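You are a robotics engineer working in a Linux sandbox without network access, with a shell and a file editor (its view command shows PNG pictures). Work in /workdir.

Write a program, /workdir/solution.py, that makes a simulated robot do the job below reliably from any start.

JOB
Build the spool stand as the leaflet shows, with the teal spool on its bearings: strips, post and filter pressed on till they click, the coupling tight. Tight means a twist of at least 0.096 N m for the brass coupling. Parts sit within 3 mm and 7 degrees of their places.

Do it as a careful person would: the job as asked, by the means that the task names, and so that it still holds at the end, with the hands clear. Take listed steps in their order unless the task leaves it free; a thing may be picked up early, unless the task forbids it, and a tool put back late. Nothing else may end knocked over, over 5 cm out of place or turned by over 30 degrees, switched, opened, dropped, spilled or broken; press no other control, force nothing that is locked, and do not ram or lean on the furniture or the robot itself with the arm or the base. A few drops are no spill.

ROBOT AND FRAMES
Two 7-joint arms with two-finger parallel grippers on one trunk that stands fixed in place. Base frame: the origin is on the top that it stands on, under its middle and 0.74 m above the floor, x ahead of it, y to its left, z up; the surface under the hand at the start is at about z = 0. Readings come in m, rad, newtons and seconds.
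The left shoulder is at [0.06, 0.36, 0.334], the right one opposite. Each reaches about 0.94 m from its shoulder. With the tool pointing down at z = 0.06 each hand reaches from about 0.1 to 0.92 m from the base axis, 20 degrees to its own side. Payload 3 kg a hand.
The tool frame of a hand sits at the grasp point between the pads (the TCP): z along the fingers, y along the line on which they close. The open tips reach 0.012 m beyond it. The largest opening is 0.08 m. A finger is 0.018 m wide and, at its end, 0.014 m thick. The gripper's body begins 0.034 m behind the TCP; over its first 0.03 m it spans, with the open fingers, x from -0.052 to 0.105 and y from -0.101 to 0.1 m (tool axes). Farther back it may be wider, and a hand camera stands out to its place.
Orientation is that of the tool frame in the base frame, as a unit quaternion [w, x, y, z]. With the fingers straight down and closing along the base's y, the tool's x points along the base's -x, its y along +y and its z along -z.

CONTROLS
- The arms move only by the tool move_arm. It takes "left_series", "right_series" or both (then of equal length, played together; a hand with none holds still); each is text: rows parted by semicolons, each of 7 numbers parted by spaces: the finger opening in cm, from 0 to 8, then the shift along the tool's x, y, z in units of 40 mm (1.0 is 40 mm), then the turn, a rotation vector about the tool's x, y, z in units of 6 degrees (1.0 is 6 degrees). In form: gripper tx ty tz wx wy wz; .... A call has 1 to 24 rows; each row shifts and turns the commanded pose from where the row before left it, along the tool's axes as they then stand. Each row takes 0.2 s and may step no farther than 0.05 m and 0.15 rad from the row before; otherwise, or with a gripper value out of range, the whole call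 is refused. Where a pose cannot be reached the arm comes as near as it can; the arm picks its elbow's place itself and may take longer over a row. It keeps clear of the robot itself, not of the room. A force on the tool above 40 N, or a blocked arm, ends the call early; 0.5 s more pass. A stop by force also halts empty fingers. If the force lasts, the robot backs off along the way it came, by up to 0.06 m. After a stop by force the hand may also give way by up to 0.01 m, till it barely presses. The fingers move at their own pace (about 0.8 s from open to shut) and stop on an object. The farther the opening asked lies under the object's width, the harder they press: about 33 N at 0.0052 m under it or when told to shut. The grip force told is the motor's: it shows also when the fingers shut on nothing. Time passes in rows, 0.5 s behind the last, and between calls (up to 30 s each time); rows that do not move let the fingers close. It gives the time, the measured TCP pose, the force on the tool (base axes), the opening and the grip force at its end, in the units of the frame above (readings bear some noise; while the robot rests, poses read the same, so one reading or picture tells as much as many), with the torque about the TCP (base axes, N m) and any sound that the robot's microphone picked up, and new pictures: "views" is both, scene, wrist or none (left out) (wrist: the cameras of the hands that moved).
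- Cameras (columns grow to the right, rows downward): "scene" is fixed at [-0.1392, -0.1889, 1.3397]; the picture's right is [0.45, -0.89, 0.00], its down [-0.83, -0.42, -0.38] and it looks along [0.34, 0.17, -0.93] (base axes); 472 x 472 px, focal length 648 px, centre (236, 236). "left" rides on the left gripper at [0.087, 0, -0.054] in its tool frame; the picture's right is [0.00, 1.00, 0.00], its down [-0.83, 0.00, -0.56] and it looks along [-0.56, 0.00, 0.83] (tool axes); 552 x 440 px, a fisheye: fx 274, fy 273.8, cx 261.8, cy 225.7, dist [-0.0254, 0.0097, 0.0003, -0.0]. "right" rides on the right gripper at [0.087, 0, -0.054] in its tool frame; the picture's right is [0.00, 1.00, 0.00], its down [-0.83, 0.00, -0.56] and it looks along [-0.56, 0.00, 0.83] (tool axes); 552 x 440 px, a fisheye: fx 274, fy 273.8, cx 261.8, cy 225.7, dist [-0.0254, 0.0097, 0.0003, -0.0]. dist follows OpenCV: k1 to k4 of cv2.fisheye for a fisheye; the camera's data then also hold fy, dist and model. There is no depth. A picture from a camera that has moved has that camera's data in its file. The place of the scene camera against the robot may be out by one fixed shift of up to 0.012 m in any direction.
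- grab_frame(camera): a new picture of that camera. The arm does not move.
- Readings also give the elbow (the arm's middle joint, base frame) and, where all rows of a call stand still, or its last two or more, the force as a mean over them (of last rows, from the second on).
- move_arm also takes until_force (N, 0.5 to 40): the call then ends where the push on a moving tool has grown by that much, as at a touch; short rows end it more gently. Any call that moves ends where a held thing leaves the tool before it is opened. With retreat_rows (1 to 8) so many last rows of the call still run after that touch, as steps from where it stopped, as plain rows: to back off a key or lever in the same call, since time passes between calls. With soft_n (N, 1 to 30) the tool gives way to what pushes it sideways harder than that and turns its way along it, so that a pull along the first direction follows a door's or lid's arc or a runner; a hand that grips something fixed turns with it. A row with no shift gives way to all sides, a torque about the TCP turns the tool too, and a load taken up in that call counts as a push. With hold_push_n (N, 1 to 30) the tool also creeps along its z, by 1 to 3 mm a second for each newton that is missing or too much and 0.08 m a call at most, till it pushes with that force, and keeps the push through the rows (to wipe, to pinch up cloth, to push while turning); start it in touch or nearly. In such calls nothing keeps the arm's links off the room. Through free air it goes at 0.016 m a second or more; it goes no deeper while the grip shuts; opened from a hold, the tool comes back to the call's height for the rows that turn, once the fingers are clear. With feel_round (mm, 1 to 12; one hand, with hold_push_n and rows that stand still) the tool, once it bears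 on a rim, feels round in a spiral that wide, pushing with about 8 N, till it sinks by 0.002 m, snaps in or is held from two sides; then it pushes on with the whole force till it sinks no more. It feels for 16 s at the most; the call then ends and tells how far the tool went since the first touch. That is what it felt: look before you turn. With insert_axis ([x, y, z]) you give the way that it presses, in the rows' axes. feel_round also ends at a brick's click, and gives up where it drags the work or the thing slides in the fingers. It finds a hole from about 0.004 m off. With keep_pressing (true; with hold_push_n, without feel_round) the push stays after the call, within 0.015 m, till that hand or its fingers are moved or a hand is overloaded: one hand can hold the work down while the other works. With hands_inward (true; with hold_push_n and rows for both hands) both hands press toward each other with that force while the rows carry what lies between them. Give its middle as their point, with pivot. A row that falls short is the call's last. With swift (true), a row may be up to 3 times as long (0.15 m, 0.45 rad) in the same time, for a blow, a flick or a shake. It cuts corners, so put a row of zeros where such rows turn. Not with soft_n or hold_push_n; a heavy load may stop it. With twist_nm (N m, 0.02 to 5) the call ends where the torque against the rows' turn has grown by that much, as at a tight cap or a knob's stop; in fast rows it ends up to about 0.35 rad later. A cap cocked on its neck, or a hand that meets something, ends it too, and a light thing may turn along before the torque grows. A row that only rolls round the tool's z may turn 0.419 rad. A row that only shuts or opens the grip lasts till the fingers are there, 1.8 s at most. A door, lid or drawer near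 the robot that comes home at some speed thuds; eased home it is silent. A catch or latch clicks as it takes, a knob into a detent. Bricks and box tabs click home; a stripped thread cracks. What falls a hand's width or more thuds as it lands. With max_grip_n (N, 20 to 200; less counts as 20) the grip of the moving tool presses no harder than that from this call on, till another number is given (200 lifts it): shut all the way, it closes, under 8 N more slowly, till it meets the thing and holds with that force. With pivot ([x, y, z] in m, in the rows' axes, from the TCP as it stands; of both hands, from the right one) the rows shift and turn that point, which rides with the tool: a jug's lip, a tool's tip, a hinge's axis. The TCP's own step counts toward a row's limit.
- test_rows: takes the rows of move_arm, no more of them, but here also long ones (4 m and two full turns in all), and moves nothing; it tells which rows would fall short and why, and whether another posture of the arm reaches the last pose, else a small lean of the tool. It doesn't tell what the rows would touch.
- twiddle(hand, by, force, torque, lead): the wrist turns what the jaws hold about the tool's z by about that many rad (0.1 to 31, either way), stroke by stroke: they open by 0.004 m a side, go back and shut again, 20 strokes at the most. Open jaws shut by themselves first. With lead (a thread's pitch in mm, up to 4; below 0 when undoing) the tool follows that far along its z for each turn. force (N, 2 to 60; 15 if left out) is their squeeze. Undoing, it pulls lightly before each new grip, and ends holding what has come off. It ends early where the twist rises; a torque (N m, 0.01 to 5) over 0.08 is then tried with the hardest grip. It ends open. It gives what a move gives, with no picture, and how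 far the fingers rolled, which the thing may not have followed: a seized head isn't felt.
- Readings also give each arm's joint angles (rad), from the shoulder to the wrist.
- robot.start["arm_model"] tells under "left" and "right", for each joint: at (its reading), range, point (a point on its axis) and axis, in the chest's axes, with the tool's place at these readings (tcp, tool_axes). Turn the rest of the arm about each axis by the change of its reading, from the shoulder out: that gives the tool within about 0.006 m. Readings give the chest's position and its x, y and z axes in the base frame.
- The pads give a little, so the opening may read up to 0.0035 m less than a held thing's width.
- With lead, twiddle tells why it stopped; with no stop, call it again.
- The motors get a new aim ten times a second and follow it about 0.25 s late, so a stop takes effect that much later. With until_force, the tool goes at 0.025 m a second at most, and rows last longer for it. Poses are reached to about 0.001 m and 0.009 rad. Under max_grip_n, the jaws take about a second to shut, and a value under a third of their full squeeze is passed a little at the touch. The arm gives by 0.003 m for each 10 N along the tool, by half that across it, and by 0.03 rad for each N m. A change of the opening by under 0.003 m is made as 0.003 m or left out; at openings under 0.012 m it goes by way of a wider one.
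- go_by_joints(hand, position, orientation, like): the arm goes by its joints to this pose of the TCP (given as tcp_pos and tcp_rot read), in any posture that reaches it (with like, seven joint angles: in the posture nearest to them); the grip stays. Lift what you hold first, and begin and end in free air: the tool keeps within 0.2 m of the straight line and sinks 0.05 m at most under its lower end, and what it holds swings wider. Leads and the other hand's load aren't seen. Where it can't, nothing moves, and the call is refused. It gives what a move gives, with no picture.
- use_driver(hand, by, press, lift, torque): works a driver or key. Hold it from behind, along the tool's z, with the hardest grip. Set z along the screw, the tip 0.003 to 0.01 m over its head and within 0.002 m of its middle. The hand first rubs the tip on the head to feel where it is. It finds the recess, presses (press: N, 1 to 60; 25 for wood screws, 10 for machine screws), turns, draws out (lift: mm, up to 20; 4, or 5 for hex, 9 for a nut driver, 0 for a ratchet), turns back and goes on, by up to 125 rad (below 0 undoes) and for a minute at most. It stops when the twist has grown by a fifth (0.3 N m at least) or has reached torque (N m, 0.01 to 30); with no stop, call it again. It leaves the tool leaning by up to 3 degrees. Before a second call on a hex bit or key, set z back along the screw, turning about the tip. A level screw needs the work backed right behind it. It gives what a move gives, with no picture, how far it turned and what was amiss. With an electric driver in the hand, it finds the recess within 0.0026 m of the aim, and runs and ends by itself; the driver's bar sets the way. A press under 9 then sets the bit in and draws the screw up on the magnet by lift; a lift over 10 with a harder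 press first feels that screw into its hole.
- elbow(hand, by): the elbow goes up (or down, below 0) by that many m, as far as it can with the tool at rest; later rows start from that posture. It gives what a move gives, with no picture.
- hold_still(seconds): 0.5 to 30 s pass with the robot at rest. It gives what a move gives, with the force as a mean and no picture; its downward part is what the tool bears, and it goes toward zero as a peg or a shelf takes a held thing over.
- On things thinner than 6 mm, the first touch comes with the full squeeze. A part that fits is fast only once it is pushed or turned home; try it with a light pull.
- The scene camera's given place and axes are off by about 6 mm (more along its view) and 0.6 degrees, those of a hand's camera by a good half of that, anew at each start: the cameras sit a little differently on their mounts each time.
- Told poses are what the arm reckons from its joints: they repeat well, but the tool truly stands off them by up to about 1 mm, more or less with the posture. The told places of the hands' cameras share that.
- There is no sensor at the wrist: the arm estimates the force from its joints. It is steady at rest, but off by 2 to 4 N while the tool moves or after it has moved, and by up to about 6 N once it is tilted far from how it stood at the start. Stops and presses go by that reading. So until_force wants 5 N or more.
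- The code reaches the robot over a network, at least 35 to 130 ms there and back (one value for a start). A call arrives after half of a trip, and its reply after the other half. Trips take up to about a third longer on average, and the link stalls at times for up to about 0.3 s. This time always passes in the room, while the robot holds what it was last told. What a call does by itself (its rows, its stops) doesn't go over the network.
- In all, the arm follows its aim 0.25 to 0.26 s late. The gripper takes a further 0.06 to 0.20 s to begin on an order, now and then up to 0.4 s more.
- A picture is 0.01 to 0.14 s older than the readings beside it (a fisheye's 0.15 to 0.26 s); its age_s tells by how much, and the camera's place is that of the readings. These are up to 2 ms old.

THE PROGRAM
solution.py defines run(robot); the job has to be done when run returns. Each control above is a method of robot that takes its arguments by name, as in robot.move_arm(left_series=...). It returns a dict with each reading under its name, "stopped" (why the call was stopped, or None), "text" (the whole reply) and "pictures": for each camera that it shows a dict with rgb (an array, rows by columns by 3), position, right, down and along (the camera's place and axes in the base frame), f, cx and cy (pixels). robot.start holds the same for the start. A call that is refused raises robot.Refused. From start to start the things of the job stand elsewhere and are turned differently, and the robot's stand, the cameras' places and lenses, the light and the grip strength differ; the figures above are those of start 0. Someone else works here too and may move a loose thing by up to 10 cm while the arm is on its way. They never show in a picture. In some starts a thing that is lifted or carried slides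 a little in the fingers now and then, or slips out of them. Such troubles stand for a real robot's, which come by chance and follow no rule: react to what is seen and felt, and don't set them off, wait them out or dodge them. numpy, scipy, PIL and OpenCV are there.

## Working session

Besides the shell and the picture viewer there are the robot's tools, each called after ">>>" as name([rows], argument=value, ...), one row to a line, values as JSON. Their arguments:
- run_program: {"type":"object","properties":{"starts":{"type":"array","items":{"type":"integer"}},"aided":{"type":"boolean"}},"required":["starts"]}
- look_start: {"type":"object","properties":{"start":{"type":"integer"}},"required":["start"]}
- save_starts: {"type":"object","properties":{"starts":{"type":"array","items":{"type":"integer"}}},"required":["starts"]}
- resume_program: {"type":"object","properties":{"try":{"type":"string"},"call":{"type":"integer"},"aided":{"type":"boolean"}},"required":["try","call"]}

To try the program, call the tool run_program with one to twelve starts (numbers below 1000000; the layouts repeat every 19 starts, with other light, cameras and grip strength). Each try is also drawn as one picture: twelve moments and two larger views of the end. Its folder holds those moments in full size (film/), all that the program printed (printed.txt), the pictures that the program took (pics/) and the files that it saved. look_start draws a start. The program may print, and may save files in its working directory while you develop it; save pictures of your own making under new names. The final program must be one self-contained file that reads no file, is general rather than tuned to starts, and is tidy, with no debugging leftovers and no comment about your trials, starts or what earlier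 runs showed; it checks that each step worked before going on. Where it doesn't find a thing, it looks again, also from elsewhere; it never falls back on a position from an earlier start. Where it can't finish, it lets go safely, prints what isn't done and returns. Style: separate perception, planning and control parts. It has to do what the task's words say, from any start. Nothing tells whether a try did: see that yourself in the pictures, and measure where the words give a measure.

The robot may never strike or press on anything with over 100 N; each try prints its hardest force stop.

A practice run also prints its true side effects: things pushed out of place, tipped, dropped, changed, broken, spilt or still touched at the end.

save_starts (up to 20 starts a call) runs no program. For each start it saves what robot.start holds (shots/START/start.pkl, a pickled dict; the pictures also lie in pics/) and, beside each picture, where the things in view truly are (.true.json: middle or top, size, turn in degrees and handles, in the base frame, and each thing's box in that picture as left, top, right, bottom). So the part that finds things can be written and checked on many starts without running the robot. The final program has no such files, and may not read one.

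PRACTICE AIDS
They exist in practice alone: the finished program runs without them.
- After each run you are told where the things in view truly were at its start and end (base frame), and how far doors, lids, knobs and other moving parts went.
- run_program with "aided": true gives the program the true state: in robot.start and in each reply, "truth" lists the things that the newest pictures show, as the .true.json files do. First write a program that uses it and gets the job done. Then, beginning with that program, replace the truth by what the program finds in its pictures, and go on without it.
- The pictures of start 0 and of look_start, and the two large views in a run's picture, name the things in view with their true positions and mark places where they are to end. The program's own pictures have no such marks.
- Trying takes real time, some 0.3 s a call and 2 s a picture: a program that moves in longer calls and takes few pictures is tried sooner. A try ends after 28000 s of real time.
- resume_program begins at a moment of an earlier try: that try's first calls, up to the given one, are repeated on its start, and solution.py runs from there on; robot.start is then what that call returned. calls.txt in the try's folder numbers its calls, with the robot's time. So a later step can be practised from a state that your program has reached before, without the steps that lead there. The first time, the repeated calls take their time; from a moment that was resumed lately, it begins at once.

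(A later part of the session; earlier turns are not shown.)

```bash
cd /workdir; grep -A14 "^\[734\] >> nudge" runs/080_start74/log.txt | cut -c1-240;  grep -A12 "^\[97\] >> nudge" runs/080_start74/log.txt | cut -c1-240; grep -A14 "^\[358\] >> nudge" runs/080_start74/log.txt | tail -5| cut -c1-240; grep -A26 "^\[46\] >> slide" runs/080_start74/log.txt | tail -16| cut -c1-200; grep -A14 "^\[1008\] >> nudge" runs/080_start55/log.txt | cut -c1-240
```

```text
[734] >> nudge coupling
[735]   t=1141.4 move r [369.4 340.  106.4] F [ 0.  -0.1 -1.4] w4.3 g0 {'max_grip_n': 200}  
[736]   t=1142.8 move r [368.9 340.1 189.7] F [ 0.1  0.4 -1.4] w4.3 g0   
[737]   t=1144.9 go_b l [419.6 498.9 498.9] F [-0.5 -0.7  0.2] w40.2 g0   
[738]   t=1147.0 go_b l [380.9 292.5 564.1] F [-1.  -0.6  1.5] w40.2 g0   
[739]   t=1149.1 go_b r [222.5 305.3 190.3] F [ 1.   0.  -2.5] w4.3 g0   
[740]   t=1150.5 move r [221.8 305.8  79.4] F [ 1.2 -0.7  0.3] w4.3 g0   
[741]   t=1151.7 move r [183.9 305.2  46.9] F [ 1.5  0.3 -0.3] w4.3 g0   
[742]   t=1154.0 move r [183.5 305.6  32.5] F [ 1.7 -0.7  0.9] w4.3 g0 {'until_force': 6}  stopped in row 8 (right hand): the force on the tool changed by as much as was asked; the commanded pose now lies on the row's line, as far along as 
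[743]   t=1159.4 move r [184.6 232.4  14.4] F [1.2 5.4 6.5] w3.5 g0 {'hold_push_n': 7, 'insert_axis': [-0.7660444431189779, -0.0, 0.6427876096865395]}  
[744]   t=1160.3 move r [184.6 228.6  14.5] F [1.7 6.8 6.1] w3.5 g0 {'hold_push_n': 7, 'insert_axis': [-0.7660444431189779, -0.0, 0.6427876096865395]}  
[745]   t=1161.6 move r [183.6 225.4  25.3] F [ 1.6  0.1 -1.9] w4.3 g0   
[746]   t=1163.0 move r [222.2 227.1  59.2] F [-0.6 -0.7 -0.4] w4.3 g0   
[746] LOSE coupling [0.177 0.221 0.008]
[746] >> review
[97] >> nudge coupling
[98]   t=206.6 move r [ 517.7 -114.6  546.7] F [-0.3  1.3 -0.4] w37.4 g0 {'max_grip_n': 200}  
[99]   t=208.5 move l [407.8 382.1 189.8] F [-0.4  0.   1.2] w56.2 g0   
[100]   t=210.4 go_b l [536.3 417.3 369.2] F [-0.2 -0.6 -1.1] w56.2 g0   
[101]   t=212.4 go_b l [566.  470.9 570.6] F [-1.2 -1.1  0.5] w56.2 g0  miss0.37 
[102]   t=214.2 go_b r [436.4 140.8 288.3] F [-0.4  0.  -0.8] w37.4 g0   
[103]   t=215.9 go_b r [201.3 304.8 189.5] F [ 0.1  0.7 -1.1] w37.4 g0   
[104]   t=217.4 move r [200.7 305.2  76.9] F [ 0.  -0.2  0.2] w37.4 g0   
[105]   t=218.4 move r [183.3 304.9  39.2] F [0.1 0.4 0.1] w37.4 g0    right hand out of reach, approached as far as the arm can: row 2 (row 2: the arm would meet the robot's body; short by 0.008 m and 0.0 rad)
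[105] TROUBLE the right arm ended 8 mm short: None @ reach:2170<nudge:2483
[105] >> back_off
[105] CHECKPOINT 0105
[106]   t=219.9 move r [190.1 305.   53.5] F [ 0.   0.3 -1.5] w37.4 g0   
[368]   t=549.4 move r [202.7 304.6  75.9] F [ 0.2 -0.1 -0.5] w37.4 g0   
[369]   t=550.5 move r [182.7 304.5  35.8] F [0.7 0.8 0.2] w37.4 g0    right hand out of reach, approached as far as the arm can: row 2 (row 2: the arm would meet the robot's body; short by 0.005 m and 0.0 rad)
[370]   t=552.4 move r [183.  304.5  33.4] F [0.1 1.1 0.2] w37.4 g0 {'until_force': 8}  
[370] TROUBLE the right arm ended 17 mm short: None @ reach:2170<nudge:2485
[370] >> back_off
[57]   t=127.2 move l [413.2 369.   53.1] F [ 0.3 -1.6  1.3] w56.2 g0   
[59]    fit ba 1.00 n252 [ 0.2  0.1  0.4 -0.  -0.  -0. ]
[59]    err base[-0.6 -0.1 -0.3]
[60]   t=130.5 move l [412.7 368.5  29.1] F [-1.9 -1.4  5.4] w56.2 g0 {'until_force': 10}  
[61]   t=132.1 move l [412.9 376.7  28.8] F [ 0.4 -0.7 11.3] w56.2 g0   
[62]   t=133.2 move l [412.9 376.7  28.8] F [-0.1  0.7 12.1] w56.2 g0 {'max_grip_n': 200}  
[63]   t=134.6 move l [410.3 375.9  41.2] F [ 0.9 -0.5  0.6] w56.2 g0   
[64]   t=135.7 move l [411.3 375.6  90.8] F [ 0.8 -0.4  0.3] w56.2 g0   
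[66]    fit ba 0.18 n292 [-1.   4.2 -0.1  0.  -0.  -2.4]
[66]    fit ba 1.00 n292 [ -6.   11.3  -1.1   0.    0.1 -10. ]
[66]    fit ba 1.00 n292 [ -6.2  11.1  -0.5   0.    0.1 -10. ]
[66]    fit ba 1.00 n292 [ -6.2  11.2  -1.2   0.    0.1 -10. ]
[66]    err base[-0.2 -0.3 -0.6]
[66] TROUBLE the base has not come to its place @ place_base:2565
[66] >> back_off
[66] CHECKPOINT 0066
[1008] >> nudge strip
[1009]   t=1436.3 move l [380.8 370.8  84.7] F [ 2.8 -0.4 -0.2] w6.1 g0 {'max_grip_n': 200}  
[1010]   t=1437.7 move l [380.6 371.  190.9] F [ 3.4 -1.  -0.6] w6.1 g0   
[1011]   t=1439.7 go_b l [470.6 567.8 189.8] F [ 1.1 -0.6 -1.1] w6.1 g0   
[1012]   t=1441.0 move l [470.9 568.9  86.3] F [ 0.4  0.4 -1.5] w6.1 g0   
[1013]   t=1442.0 move l [471.  567.5  36.9] F [ 0.8  0.2 -1.1] w6.1 g0   
[1014]   t=1444.1 move l [470.8 567.5  20.7] F [-0.5 -0.9 -0.7] w6.1 g0 {'until_force': 6}  stopped in row 8 (left hand): the force on the tool changed by as much as was asked; the commanded pose now lies on the row's line, as far along as 
[1015]   t=1447.0 move l [442.3 568.   20.7] F [ 5.8 -1.   7.7] w6.1 g0 {'hold_push_n': 7, 'insert_axis': [1.2246467991473532e-16, -0.0, 1.0]}  
[1016]   t=1448.2 move l [439.8 568.   31.6] F [ 2.9 -0.9 -3.1] w6.1 g0   
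[1017]   t=1449.3 move l [440.3 567.1  84. ] F [ 0.5 -0.2 -0.6] w6.1 g0   
[1017] LOSE strip [0.441 0.568 0.005]
[1017] >> review
[1017] >> look_at 
[1018]   t=1451.7 go_b l [414.9 589.  189.3] F [ 1.3  1.3 -2.7] w6.1 g0   
[1019]   t=1453.1 move l [416.  589.4  73. ] F [-0.7 -1.4 -2.1] w6.1 g0   
```

```bash
cd /workdir; sed -n 260,460p dev/src/40_kin.py
```

```text
    if not lines or not helping:
        return None
    own, other = (np.array([line.last_balls() for line in group]) for group in (lines, helping))
    gaps = np.linalg.norm(own[:, None, :, None] - other[None, :, None], axis=-1) - LINK_BALLS[:, 4:] - LINK_BALLS[:, 4]
    gaps = gaps.min((2, 3)) - ELBOW_ROOM
    costs = np.add.outer([line.cost for line in lines], [line.cost for line in helping]) + 40 * np.maximum(0.03 - gaps, 0)
    for a, b in zip(*np.unravel_index(np.argsort(costs, None), costs.shape)):
        far = [helping[b].first, helping[b].last]
        if gaps[a, b] > 0 and lines[a].clearance.beside(helping[b].clearance, far).from_other_arm(samples(lines[a])).min() > 0:
            return costs[a, b], lines[a], helping[b]
    return None


def plan_run(clearance, posture, way, wanted=0.01):
    """The postures along the free part of a straight run from this posture; way is a shift in the base frame."""
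    kinematics, run = clearance.kinematics, [posture]
    start = kinematics.tool(posture)
    least = np.minimum(clearance.of(posture) - 1 * MM, wanted)
    for tool in between(start, shift(*way) @ start, 0.02, 1):
        onward = kinematics.follow(run[-1], [tool])
        if onward is None or kinematics.slack(onward[0]) < 0.1 or (clearance.of(onward) < least).any():
            break
        run.append(onward[0])
    return run


def plan_escape(clearance, posture, rng, wanted):
    """This posture and, if it is in close quarters, small steps from it each of which gains room."""
    def room(postures):
        gaps = np.minimum(clearance.of(postures), wanted)
        return gaps.min(1) + 0.05 * gaps.sum(1)

    way, heading = [posture], 0
    while len(way) < 16 and clearance.of(way[-1]).min() < wanted:
        steps = heading + rng.normal(size=(60, 7)) * 0.005 / LEVERS
        steps = way[-1] + steps * (0.03 / (np.abs(steps) @ LEVERS))[:, None]
        rooms = np.where(clearance.kinematics.slack(steps) > 0.05, room(steps), -np.inf)
        if rooms.max() < room(way[-1]) + 0.2 * MM:
            break
        way.append(steps[np.argmax(rooms)])
        heading = (way[-1] - way[-2]) / 2
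    return way


def plan_path(clearance, start, goal, rng, attempts=300, wanted=0.025):
    """Postures between which straight joint moves lead from start to goal, without the start; None if none are found.

    Two trees grow from the ends till they meet. Near an end that is in close quarters, less room is asked for.
    """
    def stride(a, b):
        """The farthest posture on the way from a to b up to which that is free."""
        way = np.linspace(a, b, 2 + int(np.abs(b - a) @ LEVERS / 0.025))
        for first in range(1, len(way), 8):
            steps = way[first:first + 8]
            needed = np.minimum((end_gaps + 0.04 * (np.abs(steps[:, None] - ends) @ LEVERS)[..., None]).min(1), wanted)
            blocked = (clearance.of(steps) < needed).any(1) | ~kinematics.keeps_in(air, steps)
            if blocked.any():
                return way[first + np.argmax(blocked) - 1]
        return b

    def is_handy(posture):
        return kinematics.keeps_in(air, posture)[0] and kinematics.tool(posture)[2, 2] < 0

    def grow(branches, aim):
        nearest = branches[np.argmin(np.abs([branch[-1] - aim for branch in branches]) @ LEVERS)]
        reached = stride(nearest[-1], aim)
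        branches += [nearest + [reached]] * bool((reached != nearest[-1]).any())
        return nearest + [reached]

    def shortened(path):
        out = path[:1]
        while len(path) > 1:
            path = path[next(i for i in range(len(path) - 1, 0, -1) if i == 1 or stride(path[0], path[i]) is path[i]):]
            out.append(path[0])
        return out

    kinematics = clearance.kinematics
    trees, paths = [[plan_escape(clearance, end, rng, wanted + 0.01)] for end in (start, goal)], []
    ends = np.array(trees[0][0] + trees[1][0])
    end_gaps, places = np.minimum(clearance.of(ends), wanted) - 2 * MM, kinematics.frames(ends)[:, 7, :3, 3]
    air = np.minimum(clearance.air[0], places.min(0) - 0.02), np.maximum(clearance.air[1], places.max(0) + 0.02)
    if stride(start, goal) is goal:
        return [goal]
    for attempt in range(attempts):
        tree, other = trees[attempt % 2], trees[1 - attempt % 2]
        branch = tree[rng.integers(len(tree)) if rng.random() < 0.6 else 0]
        if attempt % 4 < 2:
            heading = unit(rng.normal(size=3) + (0, np.sign(kinematics.shoulder[1]), 0.7))
            run = plan_run(clearance, branch[-1], heading * rng.uniform(0.1, 0.3), wanted)[1:]
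            one = branch + list(itertools.takewhile(is_handy, run))
            tree += [one] * (len(one) > len(branch))
        else:
            aim = branch[-1] + rng.random() * (other[0][-1] - branch[-1]) + rng.normal(size=7) * rng.uniform(0.1, 0.6)
            aim = np.clip(aim, kinematics.low + 0.12, kinematics.high - 0.12)
            one = grow(tree, aim) if is_handy(aim) else branch
        two = one[-1] is not branch[-1] and grow(other, one[-1])
        if two and two[-1] is one[-1]:
            paths.append(shortened((one + two[-2::-1])[::-1 if attempt % 2 else 1]))
        if len(paths) == 4 or paths and attempt > 60:
            break
    lengths = [np.linalg.norm(np.diff(path, axis=0) * LEVERS, axis=1).sum() + 0.1 * len(path) for path in paths]
    return paths[np.argmin(lengths)][1:] if paths else None


def along(path, spacing=0.12):
    """Postures all along a path."""
    return [q for a, b in zip(path, path[1:]) for q in np.linspace(a, b, 2 + int(np.abs(b - a) @ LEVERS / spacing))[1:]]


CRUISING = 0.19         # the height at which the hands cross the table


class Route:
    """Moves of the two arms, one after the other. Its methods give a route that goes on from this one, or None."""

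    def __init__(self, clearances, joints, waiting_postures, rng):
        """clearances: of each arm as if the other were not there; joints: the postures in which they stand."""
        self.clearances, self.joints, self.waiting_postures, self.rng = clearances, joints, waiting_postures, rng
        self.moves = []         # (side, postures, whether the tool goes straight to the last of them)

    def tool(self, side):
        return self.clearances[side].kinematics.tool(self.joints[side])

    def clearance(self, side, postures=None):
        """The clearance of an arm with the other where the route leaves it, or else in these postures."""
        other = OTHER[side]
        return self.clearances[side].beside(self.clearances[other], self.joints[other] if postures is None else postures)

    def through(self, side, postures, straight=False):
        longer = copy.copy(self)
        longer.joints, longer.moves = {**self.joints, side: postures[-1]}, [*self.moves, (side, postures, straight)]
        return longer

    def risen(self, side):
        """Lifts a hand that is low straight up, as far as that is free."""
        height = self.tool(side)[2, 3]
        run = plan_run(self.clearance(side), self.joints[side], (0, 0, CRUISING - height))[1:] if height < CRUISING - 0.03 else []
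        return self.through(side, run, True) if run else self

    def retired(self, side, suits):
        """Takes an arm to an easy waiting posture that suits."""
        route = self.risen(side)
        clearance, joints, options = route.clearance(side), route.joints[side], self.waiting_postures[side]
        options = options[clearance.kinematics.keeps_in(clearance.air, options)]
        options = options[np.argsort(clearance.kinematics.strain(options) + np.linalg.norm(options - joints, axis=1))]
        for posture in itertools.islice((option for option in options if suits(option) and clearance.of(option).min() > 0.03), 5):
            path = plan_path(clearance, joints, posture, self.rng, 120)
            if path:
                return route.through(side, path)
        return None

    def out_of_the_way(self, side, postures, wanted):
        """Takes this arm away from where the other one is going to be in these postures."""
        later, other = self.clearance(side, postures), self.clearances[OTHER[side]].kinematics
        crossed = (other.frames(postures)[:, 7, 1, 3] - self.tool(side)[1, 3]) * other.shoulder[1] < 0
        if later.from_other_arm(self.joints[side])[0] > wanted and not crossed.any():
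            return self
        return self.retired(side, lambda posture: later.from_other_arm(posture)[0] > wanted)

    def cleared_for(self, side, goal, then):
        """Has the other arm make way for this one to go to the goal and on; if they hem each other in, this one gives way first."""
        route, other = self, OTHER[side]
        for wanted in (0.05, 0.03, 0.012):
            path = plan_path(self.clearances[side], route.joints[side], goal, self.rng)
            cleared = path and route.out_of_the_way(other, [*along([route.joints[side], *path]), *then], wanted)
            if cleared or not path:
                return cleared
            route = route.out_of_the_way(side, [route.joints[other]], 0.065) or route
        return None

    def to(self, side, posture, run_in=None, then=(), make_way=True):
        """Brings an arm to a posture, with room to go on through the postures that follow.

        The last stretch is straight: it comes from that shift away, or else from above.
        """
        goal = self.clearances[side].kinematics.tool(posture)
        run_in = (0, 0, max(CRUISING - goal[2, 3], 0)) if run_in is None else run_in
        route = self.risen(side) if np.linalg.norm((goal - self.tool(side))[:2, 3]) > 0.13 else self
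        if make_way:
            route = route.cleared_for(side, plan_run(self.clearances[side], posture, run_in)[-1], [posture, *then[::-2]])
        clearance = route and route.clearance(side)
        if not route or clearance.from_other_arm(posture)[0] < -8 * MM:
            return None
        *run, before = plan_run(clearance, posture, run_in)
        for wanted in (0.025, 0.012):
            path = plan_path(clearance, route.joints[side], before, self.rng, wanted=wanted)
            if path:
                return route.through(side, path).through(side, run[::-1], True) if run else route.through(side, path)
        return None

    def gathered(self, *goals):
        """Brings both arms to postures near each other, if it can be done in the order given; a goal is (side, posture, run_in)."""
        for first, second in itertools.permutations(goals):
            route = self.to(*first)
            route = route and route.to(*second, make_way=False)
            if route:
                return route
        return None
```

```bash
cd /workdir; wc -l dev/src/*; ls runs | tail -5; cat dev/src/50_plans.py
```

```text
   172 dev/src/00_head.py
    27 dev/src/10_hand.py
    87 dev/src/15_shapes.py
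    73 dev/src/16_kit.py
   281 dev/src/20_fit.py
   159 dev/src/25_find.py
   265 dev/src/30_cell.py
   459 dev/src/40_kin.py
   159 dev/src/45_grasps.py
   408 dev/src/50_plans.py
   128 dev/src/60_arm.py
    92 dev/src/65_crew.py
    86 dev/src/68_survey.py
   244 dev/src/70_skills.py
   293 dev/src/75_fitting.py
    90 dev/src/80_task.py
  3023 total
080_start53
080_start55
080_start56
080_start66
080_start74
# ======================================================================================
# Planning: picking up, handing over and fitting
# ======================================================================================

PICK_HEIGHT = 0.065
HANDOVER_RUN = 0.055
PINCH_RUN = 0.045
PINCH_OPENING = 0.041


class Pick:
    """A way to come down on a part: the grasp is meant for the part turned by the symmetry."""

    def __init__(self, side, grasp, symmetry, line):
        self.side, self.grasp, self.symmetry, self.line, self.cost = side, grasp, symmetry, line, line.cost + grasp.risk


class Fitting:
    """A way to bring a part to its seat, turned by the spin; where the other hand helps, with its line and its (frame, pinch)."""

    def __init__(self, cost, side, hold, spin, line, helping=None, pinch=None):
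        self.cost, self.side, self.hold, self.spin, self.line = cost, side, hold, spin, line
        self.helping, self.pinch = helping, pinch


def cheapest(plans):
    return min((plan for plan in plans if plan), key=lambda plan: plan.cost, default=None)


def plan_pick(cell, kinematics, side, part, grasp, pose=None):
    """The easiest way to come down on the part, where it is or at that pose, with this grasp; or None."""
    clearance = Clearance(kinematics[side], grasp.opening, cell.obstacles([part]))
    plans = []
    for symmetry in HANDLING[part.name].symmetries:
        tool = (part.pose() if pose is None else pose) @ symmetry @ grasp.pose
        line = (tool @ turn(y=-grasp.tilt * DEG))[2, 2] < -0.88 and plan_line(clearance, [shift(z=PICK_HEIGHT) @ tool, tool])
        plans.append(line and Pick(side, grasp, symmetry, line))
    return cheapest(plans)


def all_picks(cell, kinematics, part, pose=None):
    handling = HANDLING[part.name]
    grasps = handling.holds + handling.picks + handling.spares
    return filter(None, (plan_pick(cell, kinematics, side, part, grasp, pose) for grasp in grasps for side in SIDES))


def helping_lines(cell, kinematics, side, places):
    """The lines on which this hand can come to pinch frames at these ends, each with its frame and its grasp."""
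    lines = {}
    for frame, end in places:
        for pinch in pinches(end):
            tool = frame.pose() @ pinch.pose
            clearance = Clearance(kinematics[side], pinch.opening, cell.obstacles(cell.rails()))
            for line in plan_lines(clearance, [tool @ shift(z=-PINCH_RUN), tool], tries=4, variety=0.4):
                lines[line] = frame, pinch
    return lines


def fitting_ways(seat, hold, in_part):
    """The tool poses with which a part can be fitted, for each symmetry that leaves the hand above it."""
    if seat.name == "strip":
        held = [seat.at(offset) @ pitched(hold) @ in_part for offset in seat.way]
        yield pitched(hold), held + [seat.carrier.pose() @ over_strip(hold, height, 16) for height in (27, -3)]
        return
    for symmetry in HANDLING[seat.name].symmetries:
        tools = [seat.at(offset) @ symmetry @ in_part for offset in seat.way]
        if (seat.at() @ symmetry @ hold.pose)[2, 2] < -0.75:
            yield symmetry, tools + [tools[-1] @ turn(z=STROKE)] * (seat.name == "coupling")


def plan_fittings(cell, kinematics, seat, side, holds, part=None):
    """For each of the holds, the easiest way for this hand to fit a part. If the part is given, it is already in the hand."""
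    fittings, helpers = [], {}
    for hold in holds:
        ways = fitting_ways(seat, hold, inverse(part.place.pose) if part else hold.pose)
        if seat.name == "strip":
            clearance = Clearance(kinematics[side], PINCH_OPENING, cell.obstacles(cell.rails()))
            places = ((seat.carrier, -strip_end(hold)),)
        else:
            clearance = Clearance(kinematics[side], hold.opening, cell.obstacles([cell.fitted.get(seat.step)]))
            places = tuple((cell.fitted["frame", s], -s) for s in (1, -1) if seat.name == "coupling")
        if not places:
            lines = [(symmetry, plan_line(clearance, tools), 2 * (1 + tools[0][2, 2])) for symmetry, tools in ways]
            fittings.append(cheapest(line and Fitting(line.cost + slant, side, hold, symmetry, line) for symmetry, line, slant in lines))
            continue
        lines = {line: symmetry for symmetry, tools in ways for line in plan_lines(clearance, tools, tries=4, variety=0.4)}
        if lines and places not in helpers:
            helpers[places] = helping_lines(cell, kinematics, OTHER[side], places)
        both = lines and plan_together(list(lines), list(helpers[places]))
        if both:
            cost, line, helping = both
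            fittings.append(Fitting(cost, side, hold, lines[line], line, helping, helpers[places][helping]))
    return sorted((fitting for fitting in fittings if fitting), key=lambda fitting: fitting.cost)


def all_fittings(cell, kinematics, seat):
    return [fitting for side in SIDES for fitting in plan_fittings(cell, kinematics, seat, side, HANDLING[seat.name].holds)]


def tightness(room):
    return 40 * max(0.025 - room, 0)


def plan_transfers(cell, kinematics, part, fittings, pose=None):
    """The ways to pick the part up for one of the fittings, as (cost, pick, fitting), the best first."""
    picks, plans = {}, []
    for fitting in fittings:
        ways = [(fitting.side, fitting.hold, 0.025)]
        ways += [(OTHER[fitting.side], grasp, room_between(grasp, fitting.hold)) for grasp in HANDLING[part.name].picks]
        for side, grasp, room in ways:
            if room and (side, grasp) not in picks:
                picks[side, grasp] = plan_pick(cell, kinematics, side, part, grasp, pose)
            if room and picks[side, grasp]:
                plans.append((picks[side, grasp].cost + fitting.cost + tightness(room), picks[side, grasp], fitting))
    return sorted(plans, key=lambda plan: plan[0])


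def plan_handover(cell, route, part, hold, wanted=12):
    """The route on to where the other hand is about to take a held part with that hold: low, and over bare table if possible."""
    giver, taker, clearances, rng = part.carrier, OTHER[part.carrier], route.clearances, route.rng
    air, things, found = clearances[giver].air, cell.obstacles(table=Boxes()), []
    middle = np.clip((0.35, 0.02, 0.2), air[0] + 0.08, air[1] - 0.08)
    for attempt in range(6000):
        place = middle + rng.normal(size=3) * (0.06, 0.09, 0.03) * (1 + attempt / 2000)
        pose = pose_of(Rotation.random(rng=rng).as_matrix(), place) @ shift(*-part.shape.middle)
        tools = {giver: pose @ inverse(part.place.pose), taker: pose @ hold.pose}
        if max(tool[2, 2] for tool in tools.values()) > attempt / 12000 - 0.3 or tools["left"][1, 2] > tools["right"][1, 2]:
            continue
        if (place != np.clip(place, *air)).any() or not all(len(clearances[s].kinematics.postures(tools[s], 0.3)) for s in SIDES):
            continue
        away = {side: tool @ shift(z=-HANDOVER_RUN) for side, tool in tools.items()}
        giving = plan_line(clearances[giver], [away[giver], tools[giver]], tries=2)
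        taking = giving and plan_line(clearances[taker].beside(clearances[giver], giving.last, True), [away[taker], tools[taker]], tries=2)
        if taking:
            cluttered = max(0.08 - things.distances(place[None] * (1, 1, 0)).min(), 0)
            cost = giving.cost + taking.cost + 5 * place[2] + 10 * cluttered + 2 * apart(route.tool(giver), tools[giver])[0]
            found.append((cost, (giver, giving.last, (0, 0, 0)), (taker, taking.first, -0.08 * tools[taker][:3, 2])))
        if len(found) >= wanted:
            break
    return first_of(route.gathered(*goals) for _, *goals in sorted(found, key=lambda plan: plan[0])[:4])


def viewpoints(target, distances, slants):
    """Tool poses whose camera has the target well in sight, from these distances and angles off the vertical."""
    for yaw, distance, slant, low in itertools.product(np.arange(18) * 20 * DEG, distances, slants, (-15, 0, 15)):
        tilt = 34 + low - slant
        tool = turn(z=yaw) @ DOWN @ turn(y=tilt * DEG)
        if -28 <= tilt <= 40:
            yield shift(*target - apply(tool @ LENS @ turn(x=-low * DEG), (0, 0, distance))) @ tool


def plan_looks(clearance, tools, penalty, near):
    """Postures for those of the tool poses that can be reached, the easiest and least penalised first."""
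    tools = np.array(list(tools))
    options = []
    for tool in tools[clearance.of_hand(tools) > 10 * MM]:
        postures = clearance.kinematics.postures(tool, 0.15)[:40:4]
        if len(postures):
            costs = penalty(tool) + clearance.kinematics.strain(postures) + 0.3 * np.linalg.norm(postures - near, axis=1)
            options.append((costs.min(), postures[np.argsort(costs)]))
    for _, postures in sorted(options, key=lambda option: option[0]):
        yield from postures[(clearance.of(postures) > (0.01, 0.025)).all(1)][:1]


def plan_watch(cell, route, fitting, seat):
    """The route on to where one hand is about to fit a part while the other sees the seat from another side."""
    def penalty(view):
        eye = (view @ LENS)[:3, 3]
        return 3 * abs(unit(eye - target) @ own) + 12 * np.linalg.norm(eye - target) + 5 * blinds.hide(eye, points).mean()

    line, shape, other = fitting.line, KINDS[seat.name].shape, OTHER[fitting.side]
    target, points = apply(seat.at(), shape.middle), apply(seat.at(), shape.points[::max(1, len(shape.points) // 12)])
    tool = line.clearance.kinematics.tool(line.last)
    own = unit((tool @ LENS)[:3, 3] - target)
    blinds = sum((part.boxes() for part in cell.standing()), (PALM + WRIST).moved(tool))
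    clearance = route.clearance(other, [line.first, *line.postures[::-3]])
    postures = plan_looks(clearance, viewpoints(target, (0.15, 0.19, 0.23, 0.28, 0.34, 0.4), (45, 55, 65)), penalty, route.joints[other])
    return first_of(route.gathered((fitting.side, line.first), (other, posture)) for posture in itertools.islice(postures, 0, 6, 3))


def plan_help(route, fitting):
    """The route on to where the helping hand is about to pinch its frame."""
    side, first = OTHER[fitting.side], fitting.helping.first
    return route.to(side, first, -0.04 * route.clearances[side].kinematics.tool(first)[:3, 2], make_way=False)


def plan_standby(route, fitting):
    """The route on to where one hand is about to fit a part and the other stands by, with a free way on to help."""
    line, other = fitting.line, OTHER[fitting.side]
    for above in (0.06, 0.06, 0.02, 0, 0):
        clearance = route.clearance(other, plan_run(route.clearances[fitting.side], line.first, (0, 0, above)) + list(line.postures[::3]))
        posture = plan_escape(clearance, fitting.helping.first, route.rng, 0.035)[-1]
        gathered = clearance.of(posture).min() > 0 and route.gathered((fitting.side, line.first), (other, posture, (0, 0, 0)))
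        if gathered and plan_help(gathered.through(fitting.side, line.postures[:len(line.postures) // 2]), fitting):
            return gathered
    return None


# ======================================================================================
# Planning: moving things on the table
# ======================================================================================

WORKPLACE = np.array([0.32, 0.08])      # where both arms work best
AT_EASE = 2.5                           # the cost up to which a fitting is easy
NUDGE_OPENING = 0.005
SLANTS = ((0, 2), (-20, 2), (-26, 2), (25, 2), (40, 2), (50, 2), (55, 6), (60, 10.5))     # tilt in degrees, height of the tips in mm
AWKWARD = 6.0                           # the cost from which a part is better laid elsewhere first


def free_places(cell, part, attitude, keep_off=Boxes(), middle=WORKPLACE):
    """Poses in which the part would lie in this attitude on a free piece of table, those near the middle first."""
    things, rest = cell.obstacles([part], Boxes()) + keep_off, part.kind.resting(attitude)
    spots = np.array(list(itertools.product(np.arange(0.2, 0.52, 0.03), np.arange(-0.18, cell.left_edge - 0.1, 0.03))))
    for spot in spots[np.argsort(np.linalg.norm(spots - middle, axis=1))]:
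        for spin in spins(8):
            pose = shift(*spot) @ spin @ rest
            if part.shape.boxes.moved(pose).gaps(things).min() > 0.025:
                yield pose


def plan_put_down(cell, kinematics, side, part, grasp, pose):
    tool = pose @ grasp.pose
    return plan_line(Clearance(kinematics[side], grasp.opening, cell.obstacles([part])), [shift(z=PICK_HEIGHT) @ tool, tool])


def swept(shape, start, goal):
    return sum((shape.boxes.moved(pose) for pose in between(start, goal, 0.015, 0.12)), Boxes())


def plan_slide(kinematics, things, part, goal, riders=()):
    """The easiest pick whose line goes on to slide the part, with those that ride on it, over the table to the goal; or None.

    A grasp that grips the part is preferred to one that only presses on it.
    """
    handling, plans = HANDLING[part.name], []
    for grasp, side, symmetry in itertools.product(handling.slides, SIDES, handling.symmetries):
        start, end = part.pose() @ symmetry @ grasp.pose, goal @ symmetry @ grasp.pose
        clearance = Clearance(kinematics[side], grasp.opening, things)
        wanted = grasp.width or not any(plan.grasp.width for plan in plans)
        free = wanted and all(clearance.among(rider.boxes()).of_hand(start[None]) > 0 for rider in riders)
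        line = free and plan_line(clearance, [shift(z=PICK_HEIGHT) @ start, start, end])
        plans += [Pick(side, grasp, symmetry, line)] if line else []
    return cheapest(plans)


def plan_shifting(cell, kinematics, part, cost_at, keep_off=Boxes(), wanted=5):
    """A way to bring the part elsewhere, to a pose whose cost_at is low: (cost, pick, pose), or None."""
    handling, start = HANDLING[part.name], part.pose()
    picks = sorted(all_picks(cell, kinematics, part), key=lambda pick: pick.cost)[:8]
    things, plans = cell.obstacles([part], Boxes()), []

    def lift_to(pose):
        for pick in picks:
            line = plan_put_down(cell, kinematics, pick.side, part, pick.grasp.settled, pose @ pick.symmetry)
            if line:
                return pick.cost + line.cost, pick
        return None

    def slide_to(pose):
        pick = plan_slide(kinematics, things + TABLE, part, pose)
        return pick and (pick.cost + 10 * apart(start, pose)[0], pick)

    for pose in itertools.islice(free_places(cell, part, pose_of(start[:3, :3]), keep_off, WORKPLACE if picks else start[:2, 3]), 400):
        if picks or handling.slides and apart(start, pose)[1] < 1.6 and swept(part.shape, start, pose).gaps(things).min() > 3 * MM:
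            cost = cost_at(pose)
            way = np.isfinite(cost) and (lift_to if picks else slide_to)(pose)
            plans += [(cost + way[0], way[1], pose)] if way else []
        if len(plans) >= wanted:
            break
    return min(plans, key=lambda plan: plan[0], default=None)


def ways_out(part, things):
    """Shifts that take a part clear of the things without driving it into them, the best first.

    Drawn along its axis, a part that stands on its edge falls flat, and a round one does not roll.
    """
    boxes, middle, ways = part.boxes(), part.middle(), []
    flat = part.shape.boxes.moved(shift(*middle[:2]) @ part.kind.resting(pose_of(part.pose()[:3, :3])))
    for spin, length in itertools.product(spins(16), (0.03, 0.05, 0.08)):
        way = length * spin[:3, 0]
        gaps = [boxes.moved(shift(*share * way)).gaps(things).min() for share in np.linspace(0, 1, 7)]
        if min(gaps) > min(gaps[0], 0) - 2 * MM:
            room = min(flat.moved(shift(*way)).gaps(things).min(), 0.035)
            remote, axial = max(np.linalg.norm((middle + way)[:2] - WORKPLACE), 0.15), abs(spin[:3, 0] @ part.pose()[:3, 2])
            ways.append((length - 4 * room + 2 * remote - 0.1 * axial, way))
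    return [way for _, way in sorted(ways, key=lambda one: one[0])]


class Touch:
    """How the fingers meet a part that they are to draw along: round it, or shut and on top of it."""

    def __init__(self, cost, pose, opening=NUDGE_OPENING):
        self.cost, self.pose, self.opening, self.grips = cost, pose, opening, opening > NUDGE_OPENING


def rough_grips(part):
    """Touches with the fingers round a small part, whichever way it lies between them; a steep slant keeps the tips higher."""
    corners, core = apply(part.pose(), part.shape.corners) / MM, apply(part.pose(), part.shape.core) / MM
    for spin, (tilt, height), depth in itertools.product(spins(24), SLANTS, (5, 0)):
        if part.shape.radius < 0.025 and height < 0.6 * np.ptp(corners[:, 2]):
            tip = (*core[:2] + depth * np.sign(tilt) * spin[:2, 0], corners[:, 2].min() + height)
            grasp = Grasp(tip, -Z, spin[:3, 0], 2 * np.abs((corners - core) @ spin[:3, 1]).max(), tilt)
            yield Touch(abs(tilt) / 30 + (height - depth) / 5, grasp.pose, grasp.opening)


def presses(part):
    """Touches with the shut finger tips on top of the part's main piece; they cost the more, the more they slant or stand off."""
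    for along in (0, 4, -4):
        core = part.shape.core + along * MM * Z
        above = apply(part.pose(), core) + 0.1 * Z
        depth = 0.1 * part.shape.hits(apply(inverse(part.pose()), above), core[None]).min()
        for spin, tilt, inset in itertools.product(spins(24), (0, -20, -30, -38, 25, 50, 60), (0, 3)) if depth < 0.11 else ():
            tool = shift(*above - depth * Z) @ spin @ DOWN @ turn(y=tilt * DEG) @ shift((9 - inset) * MM * np.sign(tilt), 0, -TIP)
            yield Touch(4 + abs(tilt) / 30 + (abs(along) + inset) / 4, tool)


def way_onto(tool):
    """The poses by which the fingers come onto a part: along themselves, and the last bit straight down."""
    return [shift(z=0.015) @ tool @ shift(z=-0.05), shift(z=0.015) @ tool, tool]


def plan_nudge(cell, kinematics, part):
    """How to draw a part to a freer place: (side, line, touch, shift), or None.

    A grip is best; next come finger tips that press on the part and would meet nothing even if they slipped off it.
    """
    things, table = cell.obstacles([part], Boxes()), TABLE.moved(shift(z=-2.5 * MM))
    touches = sorted([*rough_grips(part), *presses(part)], key=lambda touch: touch.cost)
    reached = ((touch.cost + line.cost, side, touch, line.clearance) for touch in touches for side in SIDES
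               for line in [plan_line(Clearance(kinematics[side], touch.opening, things + table), way_onto(touch.pose), tries=2)] if line)
    options = sorted(itertools.islice(reached, 60), key=lambda option: option[0])[:12]
    ways = ways_out(part, things + options[0][3].feet.grown(0.03)) if options else []
    for daring, way, (_, side, touch, clearance) in itertools.product(range(3), ways, options):
        slipped_off = np.array([shift(*share * way - (touch.pose[2, 3] - TIP) * Z) @ touch.pose for share in (0.7, 0.85, 1)])
        due = daring == (0 if touch.grips else 1 if clearance.hand_to_boxes(slipped_off, things).min() > 0 else 2)
        line = due and plan_line(clearance, way_onto(touch.pose) + [shift(*way) @ touch.pose])
        if line:
            return side, line, touch, way
    return None


def plan_clearings(cell, kinematics, seat):
    """The loose parts that keep the hands from the seat, each with a way to shift it if there is one."""
    loose = cell.movables()
    fitting = cheapest(all_fittings(cell.with_parts([part for part in cell.parts if part not in loose]), kinematics, seat))
    for part in loose if fitting else ():
        def cost_at(pose):
            boxes, lines = part.shape.boxes.moved(pose).grown(5 * MM), filter(None, (fitting.line, fitting.helping))
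            return np.inf if any(line.clearance.among(boxes).of(line.postures).min() < 0 for line in lines) else 0

        if cost_at(part.pose()):
            yield part, plan_shifting(cell, kinematics, part, cost_at)


def plan_drag(cell, kinematics, wanted=8):
    """If the base is badly placed for the work, where to drag it: (pick, pose, the parts in the way), or None."""
    def unease(pose):
        return sum(max(cost - AT_EASE, 0) + 0.2 * cost for cost in rehearse(cell, kinematics, pose))

    @functools.cache
    def in_the_way(index):
        """The loose parts that the base meets on its way to that goal; None if it meets anything else."""
        if BASE.boxes.moved(goals[index]).gaps(fixed).min() < 0.015:
            return None
        way = swept(BASE, start, goals[index])
        return [part for part in loose if way.gaps(part.boxes()).min() < 5 * MM] if way.gaps(fixed).min() > 3 * MM else None

    base, start, loose, riders = cell.base, cell.base.pose(), cell.movables(), list(cell.fitted.values())
    fixed = cell.obstacles([base, *loose, *riders], Boxes())
    grid = itertools.product(np.arange(0.26, 0.47, 0.02), np.arange(-0.04, max(start[1, 3] + 0.05, 0.2), 0.02), np.arange(-90, 91, 15))
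    goals = [shift(x, y) @ turn(z=yaw * DEG + yaw_of(start)) for x, y, yaw in grid]
    efforts = np.array([np.dot(apart(start, goal), (3, 0.3)) for goal in goals])
    order = np.argsort(efforts + [8 * np.linalg.norm(goal[:2, 3] - WORKPLACE) for goal in goals])
    best, plan, tried = unease(start), None, []
    for allowed in (0, 1, 2, 3):
        for index in order:
            if best < AT_EASE + 1.5 * allowed or len(tried) >= wanted * (allowed + 1):
                break
            goal, parts = goals[index], in_the_way(index)
            if parts is None or len(parts) != allowed or any(np.dot(apart(goal, other), (1, 0.07)) < 0.03 for other in tried):
                continue
            pick = plan_slide(kinematics, cell.obstacles([base, *parts, *riders]), base, goal, riders)
            if pick:
                tried.append(goal)
                cost = unease(goal) + efforts[index] + 0.2 * pick.cost + 1.5 * allowed + (not pick.grasp.width)
                if cost < best:
                    best, plan = cost, (pick, goal, parts)
    return plan


def stages(cell, base_pose):
    """For each step that is still to do, the stand as it will be by then with the base at that pose, and the step's seat."""
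    model = cell.with_parts([Part(KINDS["base"], base_pose)] + cell.lying("spool"))
    for step in STEPS:
        seat = seat_of(model, step)
        if step not in cell.done:
            yield model, seat
        model = model.with_parts(model.parts + [Part(KINDS[seat.name], UPRIGHT)])
        model.seat(model.parts[-1], seat)


def rehearse(cell, kinematics, base_pose):
    """For the steps that are still to do, what the easiest fitting would cost with the base at that pose."""
    for model, seat in stages(cell, base_pose):
        yield min((fitting.cost for fitting in all_fittings(model, kinematics, seat)), default=50)
```

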